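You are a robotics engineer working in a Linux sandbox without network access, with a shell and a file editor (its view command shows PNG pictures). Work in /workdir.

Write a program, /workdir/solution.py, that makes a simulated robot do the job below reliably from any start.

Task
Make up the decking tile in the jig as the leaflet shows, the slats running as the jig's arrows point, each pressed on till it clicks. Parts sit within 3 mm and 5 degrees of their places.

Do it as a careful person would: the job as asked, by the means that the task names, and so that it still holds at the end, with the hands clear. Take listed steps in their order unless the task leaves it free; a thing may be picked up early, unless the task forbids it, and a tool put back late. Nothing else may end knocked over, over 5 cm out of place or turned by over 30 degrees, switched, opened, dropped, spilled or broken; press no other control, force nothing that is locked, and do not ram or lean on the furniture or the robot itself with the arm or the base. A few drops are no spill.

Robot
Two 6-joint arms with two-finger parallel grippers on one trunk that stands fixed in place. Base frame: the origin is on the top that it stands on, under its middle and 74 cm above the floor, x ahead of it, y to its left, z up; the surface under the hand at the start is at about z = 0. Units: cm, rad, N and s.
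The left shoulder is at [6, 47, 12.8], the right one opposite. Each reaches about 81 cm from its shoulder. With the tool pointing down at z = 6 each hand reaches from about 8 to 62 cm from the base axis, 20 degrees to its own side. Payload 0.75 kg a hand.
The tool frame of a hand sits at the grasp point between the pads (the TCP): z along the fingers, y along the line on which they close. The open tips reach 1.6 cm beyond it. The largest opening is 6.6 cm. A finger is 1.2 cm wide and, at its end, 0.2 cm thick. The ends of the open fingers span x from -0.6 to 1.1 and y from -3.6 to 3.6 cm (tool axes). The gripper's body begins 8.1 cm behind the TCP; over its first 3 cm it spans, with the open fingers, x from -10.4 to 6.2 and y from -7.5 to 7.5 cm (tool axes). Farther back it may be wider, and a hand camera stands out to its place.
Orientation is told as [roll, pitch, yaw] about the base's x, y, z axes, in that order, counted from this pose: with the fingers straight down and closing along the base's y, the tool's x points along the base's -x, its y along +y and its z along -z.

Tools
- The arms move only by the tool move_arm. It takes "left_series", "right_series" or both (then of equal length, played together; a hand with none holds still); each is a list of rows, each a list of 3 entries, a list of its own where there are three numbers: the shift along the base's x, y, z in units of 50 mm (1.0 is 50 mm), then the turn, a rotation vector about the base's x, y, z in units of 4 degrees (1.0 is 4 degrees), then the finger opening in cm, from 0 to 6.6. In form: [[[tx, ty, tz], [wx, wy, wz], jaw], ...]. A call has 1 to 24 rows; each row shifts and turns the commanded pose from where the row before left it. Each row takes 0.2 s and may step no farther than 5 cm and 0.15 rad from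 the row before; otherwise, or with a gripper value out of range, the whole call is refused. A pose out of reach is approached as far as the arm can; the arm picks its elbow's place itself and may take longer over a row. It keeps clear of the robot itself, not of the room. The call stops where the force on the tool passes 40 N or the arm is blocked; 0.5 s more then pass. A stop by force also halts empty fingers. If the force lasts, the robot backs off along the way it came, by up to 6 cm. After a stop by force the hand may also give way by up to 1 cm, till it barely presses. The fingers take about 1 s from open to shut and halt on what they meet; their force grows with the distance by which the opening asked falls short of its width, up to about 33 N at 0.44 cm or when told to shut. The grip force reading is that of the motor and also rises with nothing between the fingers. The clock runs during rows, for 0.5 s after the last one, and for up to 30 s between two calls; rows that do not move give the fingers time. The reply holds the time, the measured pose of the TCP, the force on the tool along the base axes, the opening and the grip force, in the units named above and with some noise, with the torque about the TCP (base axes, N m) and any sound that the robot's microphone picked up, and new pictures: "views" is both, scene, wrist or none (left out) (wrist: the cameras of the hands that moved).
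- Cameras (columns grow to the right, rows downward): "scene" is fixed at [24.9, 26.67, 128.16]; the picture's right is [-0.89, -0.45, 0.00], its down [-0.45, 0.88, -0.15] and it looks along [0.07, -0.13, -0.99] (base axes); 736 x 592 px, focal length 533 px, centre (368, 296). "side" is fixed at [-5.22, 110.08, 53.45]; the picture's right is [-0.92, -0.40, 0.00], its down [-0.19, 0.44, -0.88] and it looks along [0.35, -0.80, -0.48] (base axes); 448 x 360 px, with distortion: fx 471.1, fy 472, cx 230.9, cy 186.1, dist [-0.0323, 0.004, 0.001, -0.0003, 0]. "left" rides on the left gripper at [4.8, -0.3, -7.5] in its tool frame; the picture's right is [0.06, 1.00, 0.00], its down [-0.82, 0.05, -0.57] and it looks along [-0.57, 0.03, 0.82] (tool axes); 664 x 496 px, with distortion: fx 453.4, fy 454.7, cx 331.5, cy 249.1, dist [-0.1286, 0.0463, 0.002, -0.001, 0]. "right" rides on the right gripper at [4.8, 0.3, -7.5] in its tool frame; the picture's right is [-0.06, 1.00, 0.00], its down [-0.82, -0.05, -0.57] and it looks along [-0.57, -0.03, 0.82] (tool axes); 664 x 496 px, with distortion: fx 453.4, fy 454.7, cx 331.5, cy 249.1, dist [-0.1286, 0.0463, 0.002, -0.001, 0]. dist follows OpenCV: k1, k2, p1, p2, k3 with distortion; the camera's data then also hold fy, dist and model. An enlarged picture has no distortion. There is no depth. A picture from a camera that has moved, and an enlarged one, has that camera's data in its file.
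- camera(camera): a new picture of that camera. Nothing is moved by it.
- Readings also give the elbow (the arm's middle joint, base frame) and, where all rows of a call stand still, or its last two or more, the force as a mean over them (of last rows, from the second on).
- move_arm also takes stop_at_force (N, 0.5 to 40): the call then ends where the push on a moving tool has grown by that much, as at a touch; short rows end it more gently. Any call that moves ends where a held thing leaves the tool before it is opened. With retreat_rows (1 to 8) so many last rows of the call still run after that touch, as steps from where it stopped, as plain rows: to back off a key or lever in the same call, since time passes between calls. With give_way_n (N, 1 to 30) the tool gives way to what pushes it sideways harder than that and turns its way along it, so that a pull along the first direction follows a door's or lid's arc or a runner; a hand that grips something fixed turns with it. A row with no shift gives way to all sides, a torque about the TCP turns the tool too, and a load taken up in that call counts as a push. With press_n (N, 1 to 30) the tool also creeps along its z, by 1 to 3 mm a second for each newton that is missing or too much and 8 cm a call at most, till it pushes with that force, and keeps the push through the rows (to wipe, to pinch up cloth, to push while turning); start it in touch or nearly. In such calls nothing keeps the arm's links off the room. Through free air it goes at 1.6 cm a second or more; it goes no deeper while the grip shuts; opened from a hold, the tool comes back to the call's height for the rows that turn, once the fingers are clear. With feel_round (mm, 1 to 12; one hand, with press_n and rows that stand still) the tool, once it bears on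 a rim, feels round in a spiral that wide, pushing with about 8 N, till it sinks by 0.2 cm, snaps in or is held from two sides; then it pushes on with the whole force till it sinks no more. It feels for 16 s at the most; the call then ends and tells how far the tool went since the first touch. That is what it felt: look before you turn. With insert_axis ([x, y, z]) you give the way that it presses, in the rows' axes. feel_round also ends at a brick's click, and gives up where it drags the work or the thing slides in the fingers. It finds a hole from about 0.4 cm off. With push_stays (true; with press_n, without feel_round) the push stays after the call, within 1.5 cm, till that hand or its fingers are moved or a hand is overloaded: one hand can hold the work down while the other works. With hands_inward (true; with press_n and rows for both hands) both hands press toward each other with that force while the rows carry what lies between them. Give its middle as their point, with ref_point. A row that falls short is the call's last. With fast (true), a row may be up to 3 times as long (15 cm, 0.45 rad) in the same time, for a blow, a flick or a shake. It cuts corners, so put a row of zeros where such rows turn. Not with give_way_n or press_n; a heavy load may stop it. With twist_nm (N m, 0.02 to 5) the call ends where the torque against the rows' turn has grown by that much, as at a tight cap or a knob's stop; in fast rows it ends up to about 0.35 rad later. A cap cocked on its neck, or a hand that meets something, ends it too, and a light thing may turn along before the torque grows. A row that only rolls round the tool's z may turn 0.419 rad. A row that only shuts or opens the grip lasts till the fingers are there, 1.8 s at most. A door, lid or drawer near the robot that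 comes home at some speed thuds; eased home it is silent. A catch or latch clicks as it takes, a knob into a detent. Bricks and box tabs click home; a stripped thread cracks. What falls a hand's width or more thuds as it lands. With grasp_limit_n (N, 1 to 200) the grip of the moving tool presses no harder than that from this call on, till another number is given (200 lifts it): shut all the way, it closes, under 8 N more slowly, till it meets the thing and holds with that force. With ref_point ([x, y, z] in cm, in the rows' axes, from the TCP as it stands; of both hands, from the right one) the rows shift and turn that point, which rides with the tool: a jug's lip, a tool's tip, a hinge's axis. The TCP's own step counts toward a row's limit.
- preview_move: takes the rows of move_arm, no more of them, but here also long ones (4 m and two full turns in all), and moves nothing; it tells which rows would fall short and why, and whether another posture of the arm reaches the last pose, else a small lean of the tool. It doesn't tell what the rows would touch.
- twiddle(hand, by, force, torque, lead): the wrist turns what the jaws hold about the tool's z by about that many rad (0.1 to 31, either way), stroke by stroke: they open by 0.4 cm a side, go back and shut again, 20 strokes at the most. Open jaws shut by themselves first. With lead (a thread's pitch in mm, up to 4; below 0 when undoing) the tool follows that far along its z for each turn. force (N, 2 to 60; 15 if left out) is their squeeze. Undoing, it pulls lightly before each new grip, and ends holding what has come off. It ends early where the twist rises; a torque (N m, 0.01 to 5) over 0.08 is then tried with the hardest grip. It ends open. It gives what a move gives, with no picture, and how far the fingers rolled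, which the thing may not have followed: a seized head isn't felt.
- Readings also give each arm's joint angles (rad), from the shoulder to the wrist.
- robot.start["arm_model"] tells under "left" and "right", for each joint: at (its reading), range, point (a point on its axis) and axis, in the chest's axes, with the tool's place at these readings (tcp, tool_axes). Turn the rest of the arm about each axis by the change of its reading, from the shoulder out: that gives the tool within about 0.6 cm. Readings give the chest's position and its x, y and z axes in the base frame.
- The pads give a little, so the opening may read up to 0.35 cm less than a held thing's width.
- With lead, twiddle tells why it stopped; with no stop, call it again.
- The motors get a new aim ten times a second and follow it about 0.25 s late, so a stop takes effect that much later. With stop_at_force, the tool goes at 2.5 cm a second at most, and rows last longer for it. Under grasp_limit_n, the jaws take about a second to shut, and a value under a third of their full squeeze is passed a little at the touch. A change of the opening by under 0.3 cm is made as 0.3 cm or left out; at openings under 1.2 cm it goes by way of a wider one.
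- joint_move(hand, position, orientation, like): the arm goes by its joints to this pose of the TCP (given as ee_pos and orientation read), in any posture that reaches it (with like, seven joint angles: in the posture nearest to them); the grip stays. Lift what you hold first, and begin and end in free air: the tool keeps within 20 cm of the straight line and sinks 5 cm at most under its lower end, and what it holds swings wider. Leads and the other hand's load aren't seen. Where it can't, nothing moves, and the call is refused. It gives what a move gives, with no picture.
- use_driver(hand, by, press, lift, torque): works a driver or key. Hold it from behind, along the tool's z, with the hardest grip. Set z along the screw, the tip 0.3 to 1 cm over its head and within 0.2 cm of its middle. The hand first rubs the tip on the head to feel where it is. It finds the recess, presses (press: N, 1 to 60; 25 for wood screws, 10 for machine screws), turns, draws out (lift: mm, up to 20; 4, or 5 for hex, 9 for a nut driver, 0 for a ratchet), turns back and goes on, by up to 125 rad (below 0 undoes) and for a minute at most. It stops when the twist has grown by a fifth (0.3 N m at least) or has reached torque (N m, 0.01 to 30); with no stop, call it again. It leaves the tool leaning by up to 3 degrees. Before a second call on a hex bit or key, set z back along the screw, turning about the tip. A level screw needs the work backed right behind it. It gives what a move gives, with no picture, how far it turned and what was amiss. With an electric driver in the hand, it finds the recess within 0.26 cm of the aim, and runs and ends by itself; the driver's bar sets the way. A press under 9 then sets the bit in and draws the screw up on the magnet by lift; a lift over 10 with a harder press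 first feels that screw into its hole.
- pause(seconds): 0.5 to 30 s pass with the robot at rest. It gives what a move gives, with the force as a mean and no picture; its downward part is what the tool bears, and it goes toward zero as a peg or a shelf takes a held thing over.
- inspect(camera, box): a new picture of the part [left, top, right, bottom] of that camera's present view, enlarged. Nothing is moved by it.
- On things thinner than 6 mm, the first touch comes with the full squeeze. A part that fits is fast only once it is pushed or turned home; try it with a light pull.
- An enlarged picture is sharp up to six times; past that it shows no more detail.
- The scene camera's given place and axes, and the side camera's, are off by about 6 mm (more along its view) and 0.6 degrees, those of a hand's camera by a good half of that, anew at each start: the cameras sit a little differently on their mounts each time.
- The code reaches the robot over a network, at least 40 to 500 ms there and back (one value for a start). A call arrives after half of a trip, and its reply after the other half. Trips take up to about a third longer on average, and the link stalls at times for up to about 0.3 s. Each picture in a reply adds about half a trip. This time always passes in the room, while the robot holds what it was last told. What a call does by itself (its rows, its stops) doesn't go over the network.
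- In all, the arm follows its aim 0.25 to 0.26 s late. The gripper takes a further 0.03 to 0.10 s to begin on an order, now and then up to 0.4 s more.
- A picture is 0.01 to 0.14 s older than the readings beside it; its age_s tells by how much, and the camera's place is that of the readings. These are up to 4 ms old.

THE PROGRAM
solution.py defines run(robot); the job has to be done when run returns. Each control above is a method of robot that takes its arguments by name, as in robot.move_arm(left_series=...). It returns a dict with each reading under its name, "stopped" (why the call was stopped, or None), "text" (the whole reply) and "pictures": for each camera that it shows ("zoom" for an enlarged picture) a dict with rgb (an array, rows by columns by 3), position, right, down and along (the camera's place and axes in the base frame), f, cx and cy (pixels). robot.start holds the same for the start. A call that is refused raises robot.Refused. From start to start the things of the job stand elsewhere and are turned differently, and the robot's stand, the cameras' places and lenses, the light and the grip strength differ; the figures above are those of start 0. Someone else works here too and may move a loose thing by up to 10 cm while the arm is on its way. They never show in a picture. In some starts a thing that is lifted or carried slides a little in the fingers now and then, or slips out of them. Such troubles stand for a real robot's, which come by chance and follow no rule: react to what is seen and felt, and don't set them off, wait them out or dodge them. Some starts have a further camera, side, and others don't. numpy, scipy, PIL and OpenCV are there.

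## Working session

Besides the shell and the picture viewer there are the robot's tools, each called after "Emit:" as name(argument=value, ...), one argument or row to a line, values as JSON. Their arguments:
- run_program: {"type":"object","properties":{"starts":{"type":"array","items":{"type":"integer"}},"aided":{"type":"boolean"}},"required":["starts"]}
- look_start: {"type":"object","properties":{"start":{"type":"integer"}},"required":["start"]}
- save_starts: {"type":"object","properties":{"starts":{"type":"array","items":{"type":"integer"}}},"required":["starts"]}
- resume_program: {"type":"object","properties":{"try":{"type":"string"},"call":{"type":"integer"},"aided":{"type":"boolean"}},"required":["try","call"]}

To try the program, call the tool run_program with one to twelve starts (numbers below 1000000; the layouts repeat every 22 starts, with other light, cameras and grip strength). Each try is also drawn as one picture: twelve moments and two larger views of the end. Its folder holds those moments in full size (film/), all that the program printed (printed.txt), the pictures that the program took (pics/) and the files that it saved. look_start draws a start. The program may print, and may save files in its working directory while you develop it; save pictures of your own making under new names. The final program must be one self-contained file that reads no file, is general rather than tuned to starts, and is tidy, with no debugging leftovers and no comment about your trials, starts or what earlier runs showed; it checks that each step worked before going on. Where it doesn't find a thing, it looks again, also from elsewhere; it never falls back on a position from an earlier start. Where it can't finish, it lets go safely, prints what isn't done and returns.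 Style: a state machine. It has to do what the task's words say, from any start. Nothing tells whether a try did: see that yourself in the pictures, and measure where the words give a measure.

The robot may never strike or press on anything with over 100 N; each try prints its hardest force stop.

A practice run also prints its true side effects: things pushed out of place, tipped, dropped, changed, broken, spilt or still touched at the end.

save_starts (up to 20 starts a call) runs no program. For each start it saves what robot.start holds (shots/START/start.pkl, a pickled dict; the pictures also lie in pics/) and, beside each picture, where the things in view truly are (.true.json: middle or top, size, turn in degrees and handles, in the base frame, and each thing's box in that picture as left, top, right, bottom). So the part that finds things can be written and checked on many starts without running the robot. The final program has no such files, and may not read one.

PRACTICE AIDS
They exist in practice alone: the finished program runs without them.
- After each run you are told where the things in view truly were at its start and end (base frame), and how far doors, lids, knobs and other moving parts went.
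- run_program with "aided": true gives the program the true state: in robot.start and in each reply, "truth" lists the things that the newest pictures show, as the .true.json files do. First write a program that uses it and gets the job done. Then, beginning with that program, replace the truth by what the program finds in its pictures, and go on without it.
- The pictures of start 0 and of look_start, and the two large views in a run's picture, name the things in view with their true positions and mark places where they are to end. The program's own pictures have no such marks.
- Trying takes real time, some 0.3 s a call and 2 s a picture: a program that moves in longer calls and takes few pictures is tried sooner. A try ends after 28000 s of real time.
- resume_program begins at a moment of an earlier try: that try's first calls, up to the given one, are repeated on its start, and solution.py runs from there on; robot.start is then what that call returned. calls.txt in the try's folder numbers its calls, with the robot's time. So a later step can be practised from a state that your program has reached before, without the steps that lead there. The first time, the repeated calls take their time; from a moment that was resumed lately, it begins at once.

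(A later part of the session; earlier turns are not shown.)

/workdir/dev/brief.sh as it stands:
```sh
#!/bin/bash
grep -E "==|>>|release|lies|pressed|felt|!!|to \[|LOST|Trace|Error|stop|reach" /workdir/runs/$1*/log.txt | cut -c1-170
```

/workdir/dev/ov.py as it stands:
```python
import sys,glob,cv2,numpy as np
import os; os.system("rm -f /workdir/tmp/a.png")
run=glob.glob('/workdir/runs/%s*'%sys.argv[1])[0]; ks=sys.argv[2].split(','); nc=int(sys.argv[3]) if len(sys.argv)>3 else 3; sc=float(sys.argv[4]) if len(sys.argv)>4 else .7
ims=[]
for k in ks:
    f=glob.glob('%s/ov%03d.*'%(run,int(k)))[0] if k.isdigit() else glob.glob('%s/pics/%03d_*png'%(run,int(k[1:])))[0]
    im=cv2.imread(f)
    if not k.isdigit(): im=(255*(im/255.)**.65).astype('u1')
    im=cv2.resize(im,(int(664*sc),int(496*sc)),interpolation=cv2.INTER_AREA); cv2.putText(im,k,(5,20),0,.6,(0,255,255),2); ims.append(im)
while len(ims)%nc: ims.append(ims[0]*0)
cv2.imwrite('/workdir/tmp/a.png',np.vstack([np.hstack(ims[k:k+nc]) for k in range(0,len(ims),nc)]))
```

Emit:
run_program(
  starts=[1,4,6,8,11,14,16,18,19,5],
  aided=true,
)

```text
start 1: the program ran to its end; ended at 1318 s after 479 calls; force stops 0; side effects: none; picture: runs/024_start1/film.png
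truly, at the start (base frame, cm): corner joiner middle [57.5, 32.7, 0.9], turned -170.0 degrees; tile mat middle [23.7, 54.9, 1.1], turned -56.0 degrees; tile mat middle [15.1, 29.5, 1.1], turned -140.0 degrees; tile mat middle [38.5, 33.4, 1.1], turned -76.0 degrees; tile mat middle [43.6, 49.0, 1.1], turned -91.0 degrees; dark slat middle [13.6, -2.8, 0.9], turned -114.0 degrees; pale slat middle [17.4, -19.5, 0.9], turned -118.0 degrees; dark slat middle [30.7, -28.3, 0.9], turned 58.0 degrees; dark slat middle [72.0, -33.1, 0.9], turned 91.0 degrees; pale slat middle [48.9, -10.5, 0.9], turned -101.0 degrees; dark slat middle [4.6, -25.6, 0.9], turned 53.0 degrees; dark slat middle [28.3, -12.8, 0.9], turned -104.0 degrees; pale slat middle [42.1, -11.9, 0.9], turned -93.0 degrees; dark slat middle [41.3, -33.6, 0.9], turned -111.0 degrees; dark slat middle [55.9, -27.5, 0.9], turned -79.0 degrees; pale slat middle [35.3, -13.8, 0.9], turned -87.0 degrees
truly, at the end (base frame, cm): corner joiner middle [37.5, 9.9, 1.8], turned 180.0 degrees; tile mat middle [43.8, 3.6, 2.5], turned 90.0 degrees; tile mat middle [31.3, 16.3, 2.5], turned -90.0 degrees; tile mat middle [31.2, 3.7, 2.5], turned 0.0 degrees; tile mat middle [43.7, 16.1, 2.5], turned -180.0 degrees; dark slat middle [43.6, 11.6, 4.5], turned 0.0 degrees; pale slat middle [43.7, 16.1, 3.8], turned 0.0 degrees; dark slat middle [31.1, -0.4, 3.8], turned 0.0 degrees; dark slat middle [72.0, -33.1, 0.9], turned 91.0 degrees; pale slat middle [31.2, 3.7, 3.8], turned 180.0 degrees; dark slat middle [4.6, -25.6, 0.9], turned 53.0 degrees; dark slat middle [27.2, 16.3, 3.8], turned -91.0 degrees; pale slat middle [31.3, 16.3, 3.8], turned -90.0 degrees; dark slat middle [31.2, 7.8, 3.8], turned 0.0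 degrees; dark slat middle [35.4, 16.3, 3.8], turned -90.0 degrees; pale slat middle [43.8, 3.6, 3.8], turned -90.0 degrees
!! CHECK PLAN 41
!! APPROACH SURVEY 42
!! CARRY SURVEY 420
!! CHECK PLAN 440
!! CHECK PLAN 456
!! APPROACH SURVEY 457
!! GRIP PLAN 470
!! GRIP PLAN 479
moves 25 calls 479 real 1069

start 4: the program ran to its end; ended at 1502 s after 600 calls; force stops 0; side effects: none; picture: runs/024_start4/film.png
truly, at the start (base frame, cm): corner joiner middle [57.2, 42.5, 0.9], turned 105.0 degrees; tile mat middle [24.7, 59.5, 1.1], turned 116.0 degrees; tile mat middle [21.2, 32.2, 1.1], turned 174.0 degrees; tile mat middle [44.0, 35.1, 1.1], turned -23.0 degrees; tile mat middle [61.0, 56.0, 1.1], turned -45.0 degrees; dark slat middle [12.3, -4.2, 0.9], turned -178.0 degrees; pale slat middle [33.2, -29.6, 0.9], turned -107.0 degrees; dark slat middle [3.9, -17.0, 0.9], turned 100.0 degrees; dark slat middle [54.5, -8.1, 0.9], turned -90.0 degrees; pale slat middle [44.7, -13.0, 0.9], turned -112.0 degrees; dark slat middle [19.3, -26.8, 0.9], turned -54.0 degrees; dark slat middle [28.7, -11.2, 0.9], turned -103.0 degrees; pale slat middle [73.4, -21.4, 0.9], turned 121.0 degrees; dark slat middle [41.6, -33.5, 0.9], turned -87.0 degrees; dark slat middle [58.4, -29.3, 0.9], turned -115.0 degrees; pale slat middle [36.9, -15.6, 0.9], turned -87.0 degrees
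truly, at the end (base frame, cm): corner joiner middle [37.5, 10.0, 1.8], turned 89.0 degrees; tile mat middle [31.1, 3.7, 2.5], turned 180.0 degrees; tile mat middle [43.8, 16.3, 2.5], turned -180.0 degrees; tile mat middle [31.2, 16.2, 2.5], turned -90.0 degrees; tile mat middle [43.6, 3.7, 2.5], turned -90.0 degrees; dark slat middle [31.1, 7.8, 3.8], turned 180.0 degrees; pale slat middle [31.2, 16.2, 3.8], turned -90.0 degrees; dark slat middle [47.7, 3.6, 3.8], turned 90.0 degrees; dark slat middle [43.8, 20.4, 3.8], turned -180.0 degrees; pale slat middle [31.1, 3.7, 3.8], turned 180.0 degrees; dark slat middle [31.1, -0.4, 3.8], turned 0.0 degrees; dark slat middle [39.5, 3.7, 3.8], turned -90.0 degrees; pale slat middle [43.8, 16.3, 3.8], turned 0.0 degrees; dark slat middle [35.3, 16.2, 3.8], turned 91.0 degrees; dark slat middle [27.1, 16.1, 3.8], turned -90.0 degrees; pale slat middle [43.6, 3.7, 3.8], turned -90.0 degrees
!! CHECK PLAN 496
!! CHECK PLAN 512
!! PRESS PLAN 543
!! GRIP PLAN 552
The tile is made up, and every slat has clicked.
moves 32 calls 600 real 1198

start 6: the program ran to its end; ended at 1235 s after 538 calls; force stops 0; side effects: none; picture: runs/024_start6/film.png
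truly, at the start (base frame, cm): corner joiner middle [64.2, 38.8, 0.9], turned 145.0 degrees; tile mat middle [27.0, 58.0, 1.1], turned 5.0 degrees; tile mat middle [15.0, 21.1, 1.1], turned 35.0 degrees; tile mat middle [49.3, 34.2, 1.1], turned -10.0 degrees; tile mat middle [55.1, 54.4, 1.1], turned 25.0 degrees; dark slat middle [14.3, -1.9, 0.9], turned 46.0 degrees; pale slat middle [33.8, -36.5, 0.9], turned 120.0 degrees; dark slat middle [65.7, -24.7, 0.9], turned 120.0 degrees; dark slat middle [55.6, -12.7, 0.9], turned -100.0 degrees; pale slat middle [48.9, -12.1, 0.9], turned -91.0 degrees; dark slat middle [23.1, -28.3, 0.9], turned -77.0 degrees; dark slat middle [11.9, -19.6, 0.9], turned 54.0 degrees; pale slat middle [42.0, -14.4, 0.9], turned -103.0 degrees; dark slat middle [42.7, -32.4, 0.9], turned -89.0 degrees; dark slat middle [49.6, -45.1, 0.9], turned 8.0 degrees; pale slat middle [26.4, -12.1, 0.9], turned 105.0 degrees
truly, at the end (base frame, cm): corner joiner middle [37.4, 10.1, 1.8], turned 180.0 degrees; tile mat middle [31.2, 16.3, 2.5], turned 90.0 degrees; tile mat middle [43.6, 3.9, 2.5], turned -90.0 degrees; tile mat middle [31.2, 3.7, 2.5], turned 0.0 degrees; tile mat middle [43.7, 16.3, 2.5], turned 0.0 degrees; dark slat middle [31.1, 7.8, 3.8], turned 0.0 degrees; pale slat middle [31.2, 16.3, 3.8], turned 90.0 degrees; dark slat middle [47.7, 3.9, 3.8], turned 90.0 degrees; dark slat middle [43.8, 12.2, 3.8], turned 0.0 degrees; pale slat middle [43.6, 3.9, 3.8], turned -90.0 degrees; dark slat middle [35.3, 16.3, 3.8], turned -90.0 degrees; dark slat middle [43.7, 20.4, 3.8], turned 0.0 degrees; pale slat middle [43.7, 16.3, 3.8], turned 0.0 degrees; dark slat middle [31.2, -0.4, 3.8], turned 0.0 degrees; dark slat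 middle [39.5, 3.9, 3.8], turned -90.0 degrees; pale slat middle [31.2, 3.7, 3.8], turned -180.0 degrees
!! CARRY SURVEY 40
!! CHECK PLAN 366
The tile is made up, and every slat has clicked.
moves 27 calls 538 real 989

start 8: the program ran to its end; ended at 858 s after 347 calls; force stops 1, the hardest at 40 N; side effects: none; picture: runs/024_start8/film.png
truly, at the start (base frame, cm): corner joiner middle [50.7, 39.4, 0.9], turned -54.0 degrees; tile mat middle [26.8, 53.7, 1.1], turned 177.0 degrees; tile mat middle [13.4, 26.6, 1.1], turned -109.0 degrees; tile mat middle [38.2, 30.6, 1.1], turned 86.0 degrees; tile mat middle [56.3, 53.2, 1.1], turned -112.0 degrees; dark slat middle [17.7, -11.5, 0.9], turned 51.0 degrees; pale slat middle [29.0, -25.4, 0.9], turned -91.0 degrees; dark slat middle [39.4, -27.3, 0.9], turned -115.0 degrees; dark slat middle [55.5, -13.5, 0.9], turned -92.0 degrees; pale slat middle [63.6, -18.9, 0.9], turned 120.0 degrees; dark slat middle [17.7, -27.5, 0.9], turned -151.0 degrees; dark slat middle [13.2, 7.1, 0.9], turned 154.0 degrees; pale slat middle [45.3, -12.3, 0.9], turned 156.0 degrees; dark slat middle [36.1, -42.5, 0.9], turned -32.0 degrees; dark slat middle [65.1, -33.9, 0.9], turned -25.0 degrees; pale slat middle [30.5, -7.9, 0.9], turned 2.0 degrees
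truly, at the end (base frame, cm): corner joiner middle [37.5, 9.9, 1.8], turned -90.0 degrees; tile mat middle [43.7, 16.3, 2.5], turned -180.0 degrees; tile mat middle [31.2, 3.6, 2.5], turned -180.0 degrees; tile mat middle [31.3, 16.0, 2.5], turned 90.0 degrees; tile mat middle [43.6, 3.6, 2.5], turned -90.0 degrees; dark slat middle [17.7, -11.5, 0.9], turned 51.0 degrees; pale slat middle [31.3, 16.0, 3.8], turned -90.0 degrees; dark slat middle [39.4, -27.3, 0.9], turned -115.0 degrees; dark slat middle [55.5, -13.5, 0.9], turned -92.0 degrees; pale slat middle [59.9, -20.4, 0.9], turned 90.0 degrees; dark slat middle [17.7, -27.5, 0.9], turned -151.0 degrees; dark slat middle [13.2, 7.1, 0.9], turned 154.0 degrees; pale slat middle [31.2, 3.6, 3.8], turned -180.0 degrees; dark slat middle [36.1, -42.5, 0.9], turned -32.0 degrees; dark slat middle [65.1, -33.9, 0.9], turned -25.0 degrees; pale slat middle [43.6, 3.6, 3.8], turned 90.0 degrees
!! CARRY SURVEY 36
!! CHECK PLAN 145
!! CHECK PLAN 161
!! CHECK PLAN 179
!! CHECK PLAN 198
!! CHECK PLAN 219
!! APPROACH SURVEY 225
!! CARRY SURVEY 347
moves 18 calls 347 real 758

start 11: the program ran to its end; ended at 1155 s after 444 calls; force stops 0; side effects: none; picture: runs/024_start11/film.png
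truly, at the start (base frame, cm): corner joiner middle [42.2, 45.4, 0.9], turned 15.0 degrees; tile mat middle [25.1, 40.9, 1.1], turned 87.0 degrees; tile mat middle [21.2, 20.7, 1.1], turned -95.0 degrees; tile mat middle [36.1, 25.7, 1.1], turned -89.0 degrees; tile mat middle [69.1, 26.1, 1.1], turned 24.0 degrees; dark slat middle [5.7, -24.6, 0.9], turned 123.0 degrees; pale slat middle [20.6, -34.6, 0.9], turned -112.0 degrees; dark slat middle [31.6, -36.4, 0.9], turned -66.0 degrees; dark slat middle [51.8, -22.6, 0.9], turned 129.0 degrees; pale slat middle [55.2, 13.0, 0.9], turned -83.0 degrees; dark slat middle [21.4, -20.3, 0.9], turned -51.0 degrees; dark slat middle [13.8, -5.4, 0.9], turned -76.0 degrees; pale slat middle [41.7, -23.7, 0.9], turned -92.0 degrees; dark slat middle [41.8, -40.7, 0.9], turned -81.0 degrees; dark slat middle [63.8, -44.4, 0.9], turned -179.0 degrees; pale slat middle [34.0, -21.1, 0.9], turned 79.0 degrees
truly, at the end (base frame, cm): corner joiner middle [37.4, -0.1, 1.8], turned 90.0 degrees; tile mat middle [31.1, 6.1, 2.5], turned 90.0 degrees; tile mat middle [31.2, -6.3, 2.5], turned -180.0 degrees; tile mat middle [43.6, 6.0, 2.5], turned 180.0 degrees; tile mat middle [43.6, -6.4, 2.5], turned 90.0 degrees; dark slat middle [43.6, 1.9, 3.8], turned 0.0 degrees; pale slat middle [31.1, 6.1, 3.8], turned 90.0 degrees; dark slat middle [39.5, -6.4, 3.8], turned -90.0 degrees; dark slat middle [27.0, 6.1, 3.8], turned -90.0 degrees; pale slat middle [43.6, 6.0, 3.8], turned 0.0 degrees; dark slat middle [31.2, -10.4, 3.8], turned 0.0 degrees; dark slat middle [43.6, 10.1, 3.8], turned 180.0 degrees; pale slat middle [43.6, -6.4, 3.8], turned 90.0 degrees; dark slat middle [31.2, -2.2, 3.8], turned 0.0 degrees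; dark slat middle [35.2, 6.1, 3.8], turned -90.0 degrees; pale slat middle [31.2, -6.3, 3.8], turned 0.0 degrees
!! CARRY SURVEY 150
!! CARRY SURVEY 402
The tile is made up, and every slat has clicked.
moves 20 calls 444 real 946

start 14: the program ran to its end; ended at 1114 s after 463 calls; force stops 0; side effects: none; picture: runs/024_start14/film.png
truly, at the start (base frame, cm): corner joiner middle [58.9, 24.0, 0.9], turned 50.0 degrees; tile mat middle [16.3, 31.6, 1.1], turned 55.0 degrees; tile mat middle [16.0, 12.8, 1.1], turned -64.0 degrees; tile mat middle [49.3, 10.1, 1.1], turned 178.0 degrees; tile mat middle [37.6, 26.7, 1.1], turned 70.0 degrees; dark slat middle [12.6, -13.9, 0.9], turned -39.0 degrees; pale slat middle [29.5, -46.2, 0.9], turned -166.0 degrees; dark slat middle [39.0, -59.5, 0.9], turned -115.0 degrees; dark slat middle [64.3, -36.0, 0.9], turned 8.0 degrees; pale slat middle [53.2, -32.6, 0.9], turned -86.0 degrees; dark slat middle [19.8, -58.1, 0.9], turned -37.0 degrees; dark slat middle [21.0, -29.9, 0.9], turned -74.0 degrees; pale slat middle [42.9, -31.1, 0.9], turned -88.0 degrees; dark slat middle [51.5, -49.0, 0.9], turned -177.0 degrees; dark slat middle [67.9, -47.0, 0.9], turned -106.0 degrees; pale slat middle [29.3, -34.6, 0.9], turned -82.0 degrees
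truly, at the end (base frame, cm): corner joiner middle [37.6, -10.0, 1.8], turned -90.0 degrees; tile mat middle [43.7, -16.4, 2.5], turned 90.0 degrees; tile mat middle [31.2, -16.2, 2.5], turned 0.0 degrees; tile mat middle [43.8, -3.9, 2.5], turned 180.0 degrees; tile mat middle [31.4, -3.7, 2.5], turned -90.0 degrees; dark slat middle [35.5, -3.7, 3.8], turned -90.0 degrees; pale slat middle [31.2, -16.2, 3.8], turned 180.0 degrees; dark slat middle [47.8, -16.4, 3.8], turned -90.0 degrees; dark slat middle [43.9, 0.2, 3.8], turned 0.0 degrees; pale slat middle [43.7, -16.4, 3.8], turned -90.0 degrees; dark slat middle [31.2, -20.3, 3.8], turned 0.0 degrees; dark slat middle [39.6, -16.4, 3.8], turned -90.0 degrees; pale slat middle [43.8, -3.9, 3.8], turned 180.0 degrees; dark slat middle [31.2, -12.1, 3.8], turned 180.0 degrees; dark slat middle [27.3, -3.7, 3.8], turned -90.0 degrees; pale slat middle [31.4, -3.7, 3.8], turned -90.0 degrees
!! CARRY SURVEY 210
!! CHECK PLAN 385
The tile is made up, and every slat has clicked.
moves 23 calls 463 real 921

start 16: the program ran to its end; ended at 1183 s after 476 calls; force stops 0; side effects: none; picture: runs/024_start16/film.png
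truly, at the start (base frame, cm): corner joiner middle [56.5, 32.4, 0.9], turned -51.0 degrees; tile mat middle [27.8, 43.7, 1.1], turned -4.0 degrees; tile mat middle [13.2, 21.2, 1.1], turned -13.0 degrees; tile mat middle [37.2, 27.1, 1.1], turned -62.0 degrees; tile mat middle [47.3, 46.1, 1.1], turned -174.0 degrees; dark slat middle [12.6, -13.0, 0.9], turned 86.0 degrees; pale slat middle [26.7, -39.4, 0.9], turned -107.0 degrees; dark slat middle [35.8, -38.8, 0.9], turned -89.0 degrees; dark slat middle [60.0, -37.3, 0.9], turned 160.0 degrees; pale slat middle [52.8, -24.7, 0.9], turned 55.0 degrees; dark slat middle [24.3, -26.7, 0.9], turned 31.0 degrees; dark slat middle [18.0, 5.2, 0.9], turned 78.0 degrees; pale slat middle [41.6, -24.8, 0.9], turned -86.0 degrees; dark slat middle [42.3, -38.7, 0.9], turned -92.0 degrees; dark slat middle [59.0, -47.8, 0.9], turned -16.0 degrees; pale slat middle [35.2, -21.1, 0.9], turned -83.0 degrees
truly, at the end (base frame, cm): corner joiner middle [37.5, -0.1, 1.8], turned -90.0 degrees; tile mat middle [31.2, 6.1, 2.5], turned -90.0 degrees; tile mat middle [31.3, -6.4, 2.5], turned 0.0 degrees; tile mat middle [43.8, -6.4, 2.5], turned 90.0 degrees; tile mat middle [43.8, 6.0, 2.5], turned 180.0 degrees; dark slat middle [43.8, 10.1, 3.8], turned 180.0 degrees; pale slat middle [43.8, 6.0, 3.8], turned 0.0 degrees; dark slat middle [39.7, -6.3, 3.8], turned -90.0 degrees; dark slat middle [35.3, 6.1, 3.8], turned -90.0 degrees; pale slat middle [31.3, -6.4, 3.8], turned 0.0 degrees; dark slat middle [31.3, -10.5, 3.8], turned 0.0 degrees; dark slat middle [27.1, 6.1, 3.8], turned 90.0 degrees; pale slat middle [43.8, -6.4, 3.8], turned 90.0 degrees; dark slat middle [31.3, -2.3, 3.8], turned -180.0 degrees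; dark slat middle [43.8, 1.9, 3.8], turned 0.0 degrees; pale slat middle [31.2, 6.1, 3.8], turned 90.0 degrees
!! CHECK PLAN 45
!! APPROACH SURVEY 49
!! CARRY SURVEY 217
!! APPROACH SURVEY 222
The tile is made up, and every slat has clicked.
moves 22 calls 476 real 949

start 18: the program ran to its end; ended at 1285 s after 487 calls; force stops 0; side effects: none; picture: runs/024_start18/film.png
truly, at the start (base frame, cm): corner joiner middle [61.9, 27.8, 0.9], turned 71.0 degrees; tile mat middle [25.8, 40.5, 1.1], turned -171.0 degrees; tile mat middle [20.1, 14.4, 1.1], turned 15.0 degrees; tile mat middle [39.8, 16.5, 1.1], turned -93.0 degrees; tile mat middle [50.7, 43.3, 1.1], turned 179.0 degrees; dark slat middle [2.9, -27.4, 0.9], turned 68.0 degrees; pale slat middle [29.8, -41.2, 0.9], turned 95.0 degrees; dark slat middle [36.8, -42.5, 0.9], turned -87.0 degrees; dark slat middle [55.3, -24.4, 0.9], turned -88.0 degrees; pale slat middle [48.6, -26.8, 0.9], turned -91.0 degrees; dark slat middle [23.9, -54.6, 0.9], turned -150.0 degrees; dark slat middle [15.6, -3.0, 0.9], turned -86.0 degrees; pale slat middle [42.2, -28.0, 0.9], turned -89.0 degrees; dark slat middle [70.6, -41.8, 0.9], turned -78.0 degrees; dark slat middle [57.6, -46.9, 0.9], turned -59.0 degrees; pale slat middle [16.9, -18.0, 0.9], turned 117.0 degrees
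truly, at the end (base frame, cm): corner joiner middle [37.5, -5.1, 1.8], turned -1.0 degrees; tile mat middle [31.2, 1.3, 2.5], turned -90.0 degrees; tile mat middle [43.8, -11.3, 2.5], turned -90.0 degrees; tile mat middle [31.2, -11.2, 2.5], turned 180.0 degrees; tile mat middle [43.6, 1.1, 2.5], turned 180.0 degrees; dark slat middle [43.7, 5.2, 3.8], turned 180.0 degrees; pale slat middle [43.6, 1.1, 3.8], turned 0.0 degrees; dark slat middle [27.1, 1.3, 3.8], turned -90.0 degrees; dark slat middle [47.9, -11.4, 3.8], turned -90.0 degrees; pale slat middle [31.2, -11.2, 3.8], turned 180.0 degrees; dark slat middle [31.1, -15.3, 3.8], turned 180.0 degrees; dark slat middle [35.3, 1.3, 3.8], turned -90.0 degrees; pale slat middle [43.8, -11.3, 3.8], turned -90.0 degrees; dark slat middle [43.6, -3.0, 3.8], turned 0.0 degrees; dark slat middle [31.2, -7.1, 3.8], turned 0.0 degrees; pale slat middle [31.2, 1.3, 3.8], turned -90.0 degrees
!! CARRY SURVEY 96
!! APPROACH SURVEY 103
!! CARRY SURVEY 202
!! CARRY SURVEY 238
!! CARRY SURVEY 270
The tile is made up, and every slat has clicked.
moves 25 calls 487 real 1003

start 19: the program ran to its end; ended at 1577 s after 552 calls; force stops 1, the hardest at 40 N; side effects: none; picture: runs/024_start19/film.png
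truly, at the start (base frame, cm): corner joiner middle [51.7, 37.6, 0.9], turned 0.0 degrees; tile mat middle [23.0, 54.7, 1.1], turned -139.0 degrees; tile mat middle [-0.5, 25.9, 1.1], turned 53.0 degrees; tile mat middle [25.8, 35.5, 1.1], turned -86.0 degrees; tile mat middle [48.9, 50.4, 1.1], turned 8.0 degrees; dark slat middle [3.2, -11.8, 0.9], turned -2.0 degrees; pale slat middle [19.1, -33.3, 0.9], turned -98.0 degrees; dark slat middle [25.2, -28.1, 0.9], turned -92.0 degrees; dark slat middle [61.5, -28.0, 0.9], turned 90.0 degrees; pale slat middle [36.0, -12.5, 0.9], turned -106.0 degrees; dark slat middle [-2.2, -23.6, 0.9], turned -75.0 degrees; dark slat middle [16.2, -10.7, 0.9], turned -74.0 degrees; pale slat middle [49.6, -22.4, 0.9], turned -2.0 degrees; dark slat middle [32.4, -29.0, 0.9], turned -99.0 degrees; dark slat middle [53.5, -32.2, 0.9], turned -92.0 degrees; pale slat middle [29.0, -10.5, 0.9], turned -88.0 degrees
truly, at the end (base frame, cm): corner joiner middle [27.5, 9.9, 1.8], turned 0.0 degrees; tile mat middle [33.6, 3.6, 2.5], turned -90.0 degrees; tile mat middle [21.2, 3.6, 2.5], turned 180.0 degrees; tile mat middle [21.3, 16.1, 2.5], turned -90.0 degrees; tile mat middle [33.9, 16.0, 2.5], turned 0.0 degrees; dark slat middle [33.9, 20.1, 3.8], turned 0.0 degrees; pale slat middle [33.9, 16.0, 3.8], turned 0.0 degrees; dark slat middle [21.2, -0.5, 3.8], turned -180.0 degrees; dark slat middle [17.2, 16.0, 3.8], turned 90.0 degrees; pale slat middle [33.6, 3.6, 3.8], turned 90.0 degrees; dark slat middle [-2.2, -23.6, 0.9], turned -75.0 degrees; dark slat middle [25.4, 16.1, 3.8], turned -90.0 degrees; pale slat middle [21.3, 16.1, 3.8], turned 90.0 degrees; dark slat middle [29.5, 3.6, 3.8], turned 90.0 degrees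; dark slat middle [33.8, 11.9, 3.8], turned 0.0 degrees; pale slat middle [21.2, 3.6, 3.8], turned 180.0 degrees
moves 38 calls 552 real 1232

start 5: the program ran to its end; ended at 588 s after 253 calls; force stops 0; side effects: none; picture: runs/024_start5/film.png
truly, at the start (base frame, cm): corner joiner middle [54.1, 39.8, 0.9], turned -62.0 degrees; tile mat middle [32.2, 50.8, 1.1], turned 10.0 degrees; tile mat middle [23.2, 30.9, 1.1], turned -71.0 degrees; tile mat middle [41.2, 31.6, 1.1], turned -83.0 degrees; tile mat middle [55.0, 52.0, 1.1], turned 101.0 degrees; dark slat middle [18.3, 4.9, 0.9], turned -56.0 degrees; pale slat middle [31.6, -22.4, 0.9], turned -96.0 degrees; dark slat middle [13.3, -25.3, 0.9], turned -100.0 degrees; dark slat middle [56.5, -13.7, 0.9], turned -97.0 degrees; pale slat middle [50.4, -15.2, 0.9], turned -87.0 degrees; dark slat middle [23.6, -25.6, 0.9], turned -69.0 degrees; dark slat middle [22.4, -36.6, 0.9], turned 171.0 degrees; pale slat middle [55.5, 1.4, 0.9], turned 90.0 degrees; dark slat middle [40.6, -18.6, 0.9], turned -103.0 degrees; dark slat middle [60.7, -36.5, 0.9], turned 151.0 degrees; pale slat middle [41.8, -33.6, 0.9], turned 102.0 degrees
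truly, at the end (base frame, cm): corner joiner middle [37.4, 10.1, 1.8], turned -90.0 degrees; tile mat middle [43.7, 16.3, 2.5], turned 0.0 degrees; tile mat middle [31.3, 3.7, 2.5], turned 0.0 degrees; tile mat middle [45.2, 3.6, 3.0], turned -91.0 degrees; tile mat middle [31.2, 16.3, 2.5], turned 90.0 degrees; dark slat middle [18.3, 4.9, 0.9], turned -56.0 degrees; pale slat middle [31.6, -22.4, 0.9], turned -96.0 degrees; dark slat middle [13.3, -25.3, 0.9], turned -100.0 degrees; dark slat middle [56.5, -13.7, 0.9], turned -97.0 degrees; pale slat middle [50.4, -15.2, 0.9], turned -87.0 degrees; dark slat middle [23.6, -25.6, 0.9], turned -69.0 degrees; dark slat middle [22.4, -36.6, 0.9], turned 171.0 degrees; pale slat middle [55.5, 1.4, 0.9], turned 90.0 degrees; dark slat middle [40.6, -18.6, 0.9], turned -103.0 degrees; dark slat middle [60.7, -36.5, 0.9], turned 151.0 degrees; pale slat middle [41.8, -33.6, 0.9], turned 102.0 degrees
!! CHECK PLAN 144
!! CHECK PLAN 168
!! CHECK PLAN 186
!! CHECK PLAN 203
!! GRIP PLAN 208
!! APPROACH SURVEY 210
!! CHECK PLAN 252
!! APPROACH SURVEY 253
moves 12 calls 253 real 559
```

```bash
cd /workdir
cat > tmp/st1.py <<'EOF'
import re,glob,sys,numpy as np
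np.set_printoptions(precision=2,suppress=True,linewidth=200)
V=lambda s:np.array(s.split(),float)
rows=[]
for f in sorted(glob.glob('/workdir/runs/%s*/log.txt'%sys.argv[1])):
    st=int(f.split('start')[1].split('/')[0]); cur=None
    for l in open(f):
        m=re.match(r'  == ([a-z]+)\d+ \[.*\] (\w+) pitch (-?\d+) off \[(.*?)\]',l)
        if m: cur=dict(st=st,kind=m[1],side=m[2],pitch=int(m[3]),off=V(m[4])[0])
        m=re.match(r'    to \[(.*?)\]',l)
        if m: cur['to']=V(m[1])
        m=re.match(r'    release at \[(.*?)\] TRUE\[(.*?)\].* mat \[(.*?)\]',l)
        if m: cur.update(est=V(m[1]),true=V(m[2]),mat=V(m[3]))
        m=re.match(r'    lies \[(.*?)\] TRUE\[(.*?)\] (\w+)',l)
        if m and 'est' in cur: cur.update(lies=V(m[1]),tl=V(m[2]),ok=m[3]); rows.append(cur)
for kind in ('pale','dark'):
  for side in ('left','right'):
    R=[r for r in rows if r['kind']==kind and r['side']==side]
    t=np.array([r['true'] for r in R]); e=np.array([r['est'][[0,1,2,5]] for r in R]); 
    print(kind,side,len(R),'true mean',t.mean(0),'sd',t.std(0),'| true-est mean',(t-e).mean(0),'sd',(t-e).std(0))
    G=[r for r in R if r['tl'][2]<5]; d=np.array([r['tl']-r['lies'][[0,1,2,5]] for r in G]); print('     check true-est',d.mean(0),d.std(0))
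for st in sorted({r['st'] for r in rows}):
  for side in ('left','right'):
    R=[r for r in rows if r['st']==st and r['side']==side]
    if R: d=np.array([r['true']-r['est'][[0,1,2,5]] for r in R]); print(st,side,len(R),d.mean(0),d.std(0))
print('misses')
for r in rows:
    if r['tl'][2]>5 or r['ok']!='OK' or np.hypot(*r['true'][:2])>2.4: print(r['st'],r['kind'],r['side'],r['pitch'],r['to'][[0,1,3]],'est',r['est'],'true',r['true'],'-> true',r['tl'],'lies',r['lies'],r['ok'])
EOF
python tmp/st1.py 024
```

```text
pale left 10 true mean [ 0.7 -0.1  7.8  0.1] sd [0.78 0.83 0.6  0.3 ] | true-est mean [ 0.66 -0.05 -0.14  0.15] sd [0.47 0.38 0.29 0.34]
     check true-est [ 1.19 -0.09 -1.4   0.25] [0.62 0.32 0.47 0.19]
pale right 25 true mean [ 0.72  0.08  8.32 -0.08] sd [0.83 0.8  1.01 0.27] | true-est mean [ 0.66  0.11  0.09 -0.02] sd [0.77 0.44 0.47 0.3 ]
     check true-est [ 1.27  0.03 -1.34 -0.02] [0.57 0.42 0.46 0.25]
dark left 25 true mean [-1.21 -0.02 11.   -0.04] sd [5.66 0.77 1.6  0.34] | true-est mean [-1.37  0.02 -0.44 -0.02] sd [5.95 0.74 0.88 0.31]
     check true-est [ 0.82  0.03 -1.48  0.05] [0.69 0.86 0.66 0.27]
dark right 33 true mean [ 0.55  0.09 11.27 -0.09] sd [1.6  1.03 1.08 0.29] | true-est mean [ 0.34  0.16 -0.14 -0.07] sd [1.7  0.54 0.8  0.31]
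     check true-est [ 1.15 -0.1  -1.22 -0.05] [0.72 1.   0.88 0.31]
1 left 7 [ 1.17  0.2  -0.64  0.03] [0.37 0.48 0.42 0.12]
1 right 3 [ 0.6  -0.03  0.4  -0.1 ] [0.41 0.85 0.28 0.14]
4 left 9 [-5.39 -0.3  -0.29 -0.02] [8.46 0.88 0.94 0.25]
4 right 5 [-0.28  0.3   0.56 -0.2 ] [0.62 0.24 0.67 0.39]
6 left 7 [ 1.09  0.13 -0.43 -0.1 ] [0.96 0.75 0.48 0.3 ]
6 right 4 [-1.38  0.27  1.08 -0.12] [1.81 0.41 0.82 0.29]
8 left 1 [ 0.8  0.6 -0.2  0. ] [0. 0. 0. 0.]
8 right 2 [ 0.95 -0.15  0.2   0.05] [0.35 0.25 0.3  0.05]
11 left 2 [ 1.1   0.2  -0.05  0.15] [0.2  0.   0.05 0.15]
11 right 9 [ 0.98  0.38 -0.01 -0.03] [0.44 0.64 0.17 0.37]
14 right 12 [ 0.32 -0.02 -0.33  0.02] [2.24 0.35 0.55 0.2 ]
16 left 3 [-0.33 -0.03  0.3   0.27] [0.26 0.29 0.94 0.52]
16 right 8 [ 0.91  0.19 -0.44 -0.19] [0.39 0.45 0.42 0.27]
18 left 1 [-0.2 -0.1 -1.8  1. ] [0. 0. 0. 0.]
18 right 10 [ 0.8   0.25 -0.25  0.01] [0.99 0.41 0.71 0.32]
19 left 5 [ 0.66 -0.1  -0.24 -0.06] [0.64 0.38 0.8  0.22]
19 right 5 [ 0.58 -0.26 -0.16  0.1 ] [0.31 0.39 0.55 0.29]
misses
1 pale right 10 [31.1  3.8  0.4] est [ 0.9  1.7  6.8  0.  -0.5  0.3] true [2. 2. 7. 0.] -> true [ 0. -1.  1.  0.] lies [-1.5 -0.1  2.6 -0.1 -0.2  0. ] OK
1 dark left 20 [47.7  4.  90.4] est [1.2 0.4 9.9 0.4 0.  0. ] true [3. 0. 9. 0.] -> true [2. 1. 7. 0.] lies [ 1.1  2.2  9.  -0.7 -0.1 -0.1] NOT
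1 dark left 20 [  43.6   12.4 -179.8] est [-0.1  0.1 11.   0.1 -0.4 -0.2] true [ 1.  1. 10.  0.] -> true [1.1 4.  7.  0. ] lies [ 0.8  2.9 12.  -0.1 -0.6 -0.1] NOT
14 dark right 10 [27.5 -3.5 90. ] est [ 1.8 -0.1 11.2 -0.2 -0.2  0.2] true [-5.  0. 11.  0.] -> true [-5.  0.  7.  0.] lies [0.4 0.1 7.6 0.3 0.2 0.1] NOT
16 dark right 20 [ 34.9   6.3 -90.5] est [ 1.  -2.5 12.8  0.   0.1  0.4] true [ 2. -2. 12.  0.] -> true [0. 0. 1. 0.] lies [-0.9  0.3  2.3  0.3 -0.3  0.5] OK
19 dark right 10 [ 30.1   3.8 -89.9] est [ 2.  -2.1  8.7 -1.  -0.2  0.1] true [ 3. -2.  8.  0.] -> true [0. 0. 1. 0.] lies [-0.8  0.2  2.  -0.1  0.1  0. ] OK
4 dark left 10 [ 43.7  20.3 179.7] est [ 2.   0.  12.2 -0.7 -0.5 -0.1] true [-10.   -0.1  11.    0. ] -> true [-10.   -0.1   7.    0. ] lies [ 2.7  0.4  6.2 -0.4 -0.7 -0.1] NOT
4 dark left 0 [ 43.8  20.2 179.6] est [ 0.5  0.8 11.8 -0.2  0.  -0.4] true [-13.    0.5  12.   -1. ] -> true [-12.1   3.7   7.    0. ] lies [ 2.4  4.   5.3 -0.2 -0.7  0.3] NOT
4 dark left 20 [47.7  3.6 90. ] est [ 0.8  0.4  9.1  0.1 -0.3  0. ] true [-23.   -1.9   7.    0. ] -> true [-23.   -0.7   5.    1. ] lies [ 2.5 -1.3  4.7  0.  -0.1  0.1] OK
6 dark right 0 [  31.2   -0.4 -179.4] est [ 0.5  0.3 11.6 -0.3 -0.4 -0.4] true [-4.  1. 14. -1.] -> true [0. 0. 1. 0.] lies [ 1.6 -0.7 -1.1  0.2  0.1  0.4] OK
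```

```bash
cd /workdir; awk '/^PLAN #42[0-9]/{f=1} f' runs/024_start1/log.txt | cut -c1-170 | head -120; sed -n '/^SEAT #3[0-9] /,/^SURVEY #4[3-9]/p' runs/024_start1/log.txt | cut -c1-170 | head -40
```

```text
PLAN #423 t=960 call=902 sim=1177
  == dark13 [15.9 -2.2 0 67.8 0] left pitch 20 off [0 0 0.9] 
APPROACH #423 t=961 call=902 sim=1177
    ov178 #426  dark13  1.00 [2.2 -0.9 -0.4 0 0 0.5]
GRIP #426 t=969 call=909 sim=1193
    settle 1.0 in 2 [-1.8 0.7 -0.1 0.6 1.4 -0.2]
    grip 0 -> 3.51
    ov179 #431  dark13  0.91 [0.4 -0.6 -0.7 0 0 0]
    in hand [-0.1 0.3 -0.7 0.9 -1.7 -0.3]
CARRY #432 t=974 call=915 sim=1202
    to [47.7 4 2.9 90.4 0.2]
SEAT #433 t=979 call=919 sim=1206
    ov180 #433  dark13  1.00 [-2.4 0.3 3 -0.5 -0.5 0.1]
    ov181 #433  jig  0.90 [-0.5 -0.2 1.3 0.1 0.1 0]
    settle 0.6 in 0 [1.1 0.1 -1.1 -0.3 -0.3 0.2]
    ov182 #434  dark13  1.00 [2 -0.4 -2.9 0.2 0 -0.2]
    ov183 #434  jig  0.64 [-0.2 0 0.4 -0.1 -0.1 0]
    settle 1.5 in 4 [1.2 0.4 -1.6 0.4 0 0]
    release at [1.2 0.4 9.9 0.4 0 0] TRUE[3 0 9 0] F [-11.1, 8.9, -1.9] held 3.51 mat [-0.3 -0.4 0.1]
    grip 5.0 -> 5.0
CHECK #440 t=989 call=928 sim=1218
    ov184 #440  jig  0.61 [-0.2 -0.5 0.2 -0.1 0.1 0.1]
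    ov185 #440  dark13  1.00 [1.1 2.2 7.6 -0.7 -0.1 -0.1]
    lies [1.1 2.2 9 -0.7 -0.1 -0.1] TRUE[2 1 7 0] NOT
  !! CHECK -> PLAN
PLAN #440 t=989 call=928 sim=1218
  == dark13 [47.5 4.1 3.8 90.4 0.9] left pitch 20 off [0 0 0.9] PERCHED
APPROACH #440 t=991 call=928 sim=1218
    ov186 #441  jig  0.75 [-0.5 -0.3 0.9 -0.3 0.1 -0.1]
    ov187 #441  dark13  1.00 [0.3 -0.3 -0.8 -0.3 -0.1 0.1]
GRIP #441 t=994 call=931 sim=1222
    settle 0.8 in 2 [0.4 -1.2 -0.4 -0.4 -0.2 -0.2]
    grip 0 -> 3.53
    ov188 #446  dark13  0.91 [-2.3 -0.3 0.9 -4.4 0.7 0.2]
    in hand [0 -1.2 -1 -5.8 0.6 0.3]
CARRY #447 t=1001 call=938 sim=1232
    to [43.6 12.4 2.9 -179.8 0.2]
SEAT #450 t=1012 call=948 sim=1246
    ov189 #450  dark13  0.72 [2.8 0 -3.1 1.2 1.1 -0.3]
    ov190 #450  jig  0.90 [0.3 0.4 0.7 0 0.1 -0.1]
    settle 0.7 in 1 [-0.1 1.4 1.5 1 0.8 -0.2]
    ov191 #452  dark13  0.67 [-2.3 0.1 1.1 0.2 -2.1 0.2]
    ov192 #452  jig  0.74 [0 -0.2 0.3 0 0.2 0]
    settle 0.4 in 2 [-0.1 0.1 -0.5 0.1 -0.4 -0.2]
    release at [-0.1 0.1 11 0.1 -0.4 -0.2] TRUE[1 1 10 0] F [7.9, -10.0, -2.3] held 3.49 mat [-0.2 -0.1 -0.1]
    grip 5.0 -> 4.99
CHECK #456 t=1021 call=957 sim=1256
    ov193 #456  jig  0.77 [0 -0.4 0 -0.1 -0.2 -0.1]
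    ov194 #456  dark13  0.81 [0.7 2.9 10.5 -0.1 -0.6 -0.1]
    lies [0.8 2.9 12 -0.1 -0.6 -0.1] TRUE[1.1 4 7 0] NOT
  !! CHECK -> PLAN
PLAN #456 t=1021 call=957 sim=1256
  == dark13 [43.4 12.2 4.1 -179.8 0.4] left pitch 0 off [0 0 0.8] PERCHED
APPROACH #456 t=1024 call=957 sim=1256
    ov195 #457  jig  0.85 [0.6 -0.5 0.9 -0.2 -0.2 -0.1]
    ov196 #457  dark13  0.57 [-3.5 1 -1.1 -0.9 0 0]
  !! APPROACH -> SURVEY
SURVEY #457 t=1027 call=960 sim=1262
PLAN #460 t=1034 call=966 sim=1274
  == dark13 [41.3 20.1 2.8 -0.9 0] left pitch 10 off [0 0 0.8] PERCHED
APPROACH #460 t=1035 call=966 sim=1274
    ov197 #462  jig  0.48 [-0.1 -0.9 0.5 -0.1 0.2 0.1]
    ov198 #462  dark13  1.00 [4.4 3.5 14.3 0.1 -0.5 1]
GRIP #462 t=1041 call=972 sim=1286
    settle 2.1 in 3 [0 0.9 -1.5 0.7 -0.7 0]
    grip 0 -> 0.0
    grip 5.0 -> 4.95
  !! GRIP -> PLAN
PLAN #470 t=1052 call=983 sim=1299
  == dark13 [41.8 20.5 4.2 0.1 0.5] left pitch -10 off [0 0 0.8] PERCHED
APPROACH #470 t=1054 call=983 sim=1299
    ov199 #471  jig  0.31 [0.3 0.4 -0.3 -0.1 0 0]
    ov200 #471  dark13  0.98 [-3.6 -1.6 -2.4 -0.4 0.2 0.1]
GRIP #471 t=1057 call=985 sim=1304
    settle 2.1 in 3 [-0.8 0.6 -1.5 0.6 -0.9 -0.2]
    grip 0 -> 0.0
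    grip 5.0 -> 4.96
  !! GRIP -> PLAN
SEAT #37 t=115 call=107 sim=147
    ov19 #37  joiner0  0.89 [0.1 -0.1 0 -0.2 0 0]
    ov20 #37  joiner0 tight 0.89 [0.1 -0.1 0 -0.2 0 0]
    ov21 #37  jig  1.00 [0 -0.9 0 0.1 0 0.1]
    settle 0.6 in 0 [-1.1 0.7 -0.7 -0.7 0 0]
    ov22 #38  joiner0  0.93 [0 -0.1 0.1 0 0 0]
    ov23 #38  joiner0 tight 0.93 [0 0 0.1 0 0 0]
    ov24 #38  jig  0.99 [0.2 0.2 -0.2 0 -0.1 0.1]
    settle 0.8 in 1 [0.3 0.3 1.2 0.4 0.3 0]
    release at [0.3 -0.3 9.7 0.3 -0.4 0]  F [-6.1, 8.1, 0.1] held 4.93
    grip 6.4 -> 6.43
CHECK #41 t=125 call=116 sim=155
    ov25 #41  jig  0.98 [0 -0.4 0.4 0 0 -0.1]
    ov26 #41  joiner0  0.87 [0.1 0.1 1.9 0.1 0.1 -0.1]
    lies [0.1 -0.1 3.4 0.1 -0.1 -0.1]  NOT
  !! CHECK -> PLAN
PLAN #41 t=125 call=116 sim=155
  == joiner0 [37.2 10.2 1.2 0.3 0.2] left pitch 0 off [0 0 0.1] PERCHED
APPROACH #41 t=126 call=116 sim=155
    ov27 #42  jig  0.87 [0.4 1.1 -0.6 0 0.1 -0.1]
    ov28 #42  joiner0  0.96 [0.1 0.6 -2.5 -0.5 -0.6 0.1]
  !! APPROACH -> SURVEY
SURVEY #42 t=131 call=121 sim=161
PLAN #45 t=139 call=128 sim=171
  == mat1 [14.5 29.6 0 40.3 0] left pitch 0 off [0 0 0.3] 
APPROACH #45 t=139 call=128 sim=171
    ov29 #46  mat1  0.89 [2.1 -0.5 -0.2 0.1 -0.4 0.3]
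GRIP #46 t=144 call=133 sim=179
    settle 0.5 in 2 [-0.9 0.1 0.1 -0.2 0.6 0.4]
    grip 0 -> 1.3
    ov30 #51  mat1  0.78 [0.2 -0.1 0.3 0.2 -0.3 0]
    in hand [0.2 -1.1 0.2 0.4 0 0.5]
CARRY #52 t=153 call=141 sim=188
    to [30.9 16.4 1.4 90.4 0.2]
SEAT #53 t=158 call=146 sim=192
    ov31 #53  mat1  0.97 [0.2 0.2 0 -0.2 0.2 -0.1]
    ov32 #53  mat1 tight 0.96 [0.2 0.1 -0.1 -0.2 0.2 -0.1]
    ov33 #53  jig  0.86 [-0.2 0.6 -0.4 0 0 0.1]
    settle 0.3 in 0 [0.2 -0.6 0.5 -0.2 0.3 -0.2]
    ov34 #54  mat1  0.97 [0 0.1 0 -0.2 -0.1 0]
```

```bash
cd /workdir; python dev/ov.py 024_start1/ 180,182,183,185,189,191,192,194,196,197,198,200 4 .72 2>&1 || ls runs | tail
```

```text
Traceback (most recent call last):
  File "/workdir/dev/ov.py", line 6, in <module>
    f=glob.glob('%s/ov%03d.*'%(run,int(k)))[0] if k.isdigit() else glob.glob('%s/pics/%03d_*png'%(run,int(k[1:])))[0]
      ~~~~~~~~~~~~~~~~~~~~~~~~~~~~~~~~~~~~~^^^
IndexError: list index out of range
024_start1
024_start11
024_start14
024_start16
024_start18
024_start19
024_start4
024_start5
024_start6
024_start8
```

View /workdir/tmp/a.png

```text
The path /workdir/tmp/a.png does not exist. Please provide a valid path.
```

```bash
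cd /workdir; sed -i "s#run=glob.glob('/workdir/runs/%s\*'%sys.argv\[1\])\[0\]#run=sorted(glob.glob('/workdir/runs/%s*'%sys.argv[1]))[0]#" dev/ov.py; sed -i 's#/workdir/runs/$1\*/log.txt#/workdir/runs/$1/log.txt#' dev/brief.sh; python dev/ov.py 024_start1 180,182,183,185,189,191,192,194,196,197,198,200 4 .72
```

```text
(no output)
```

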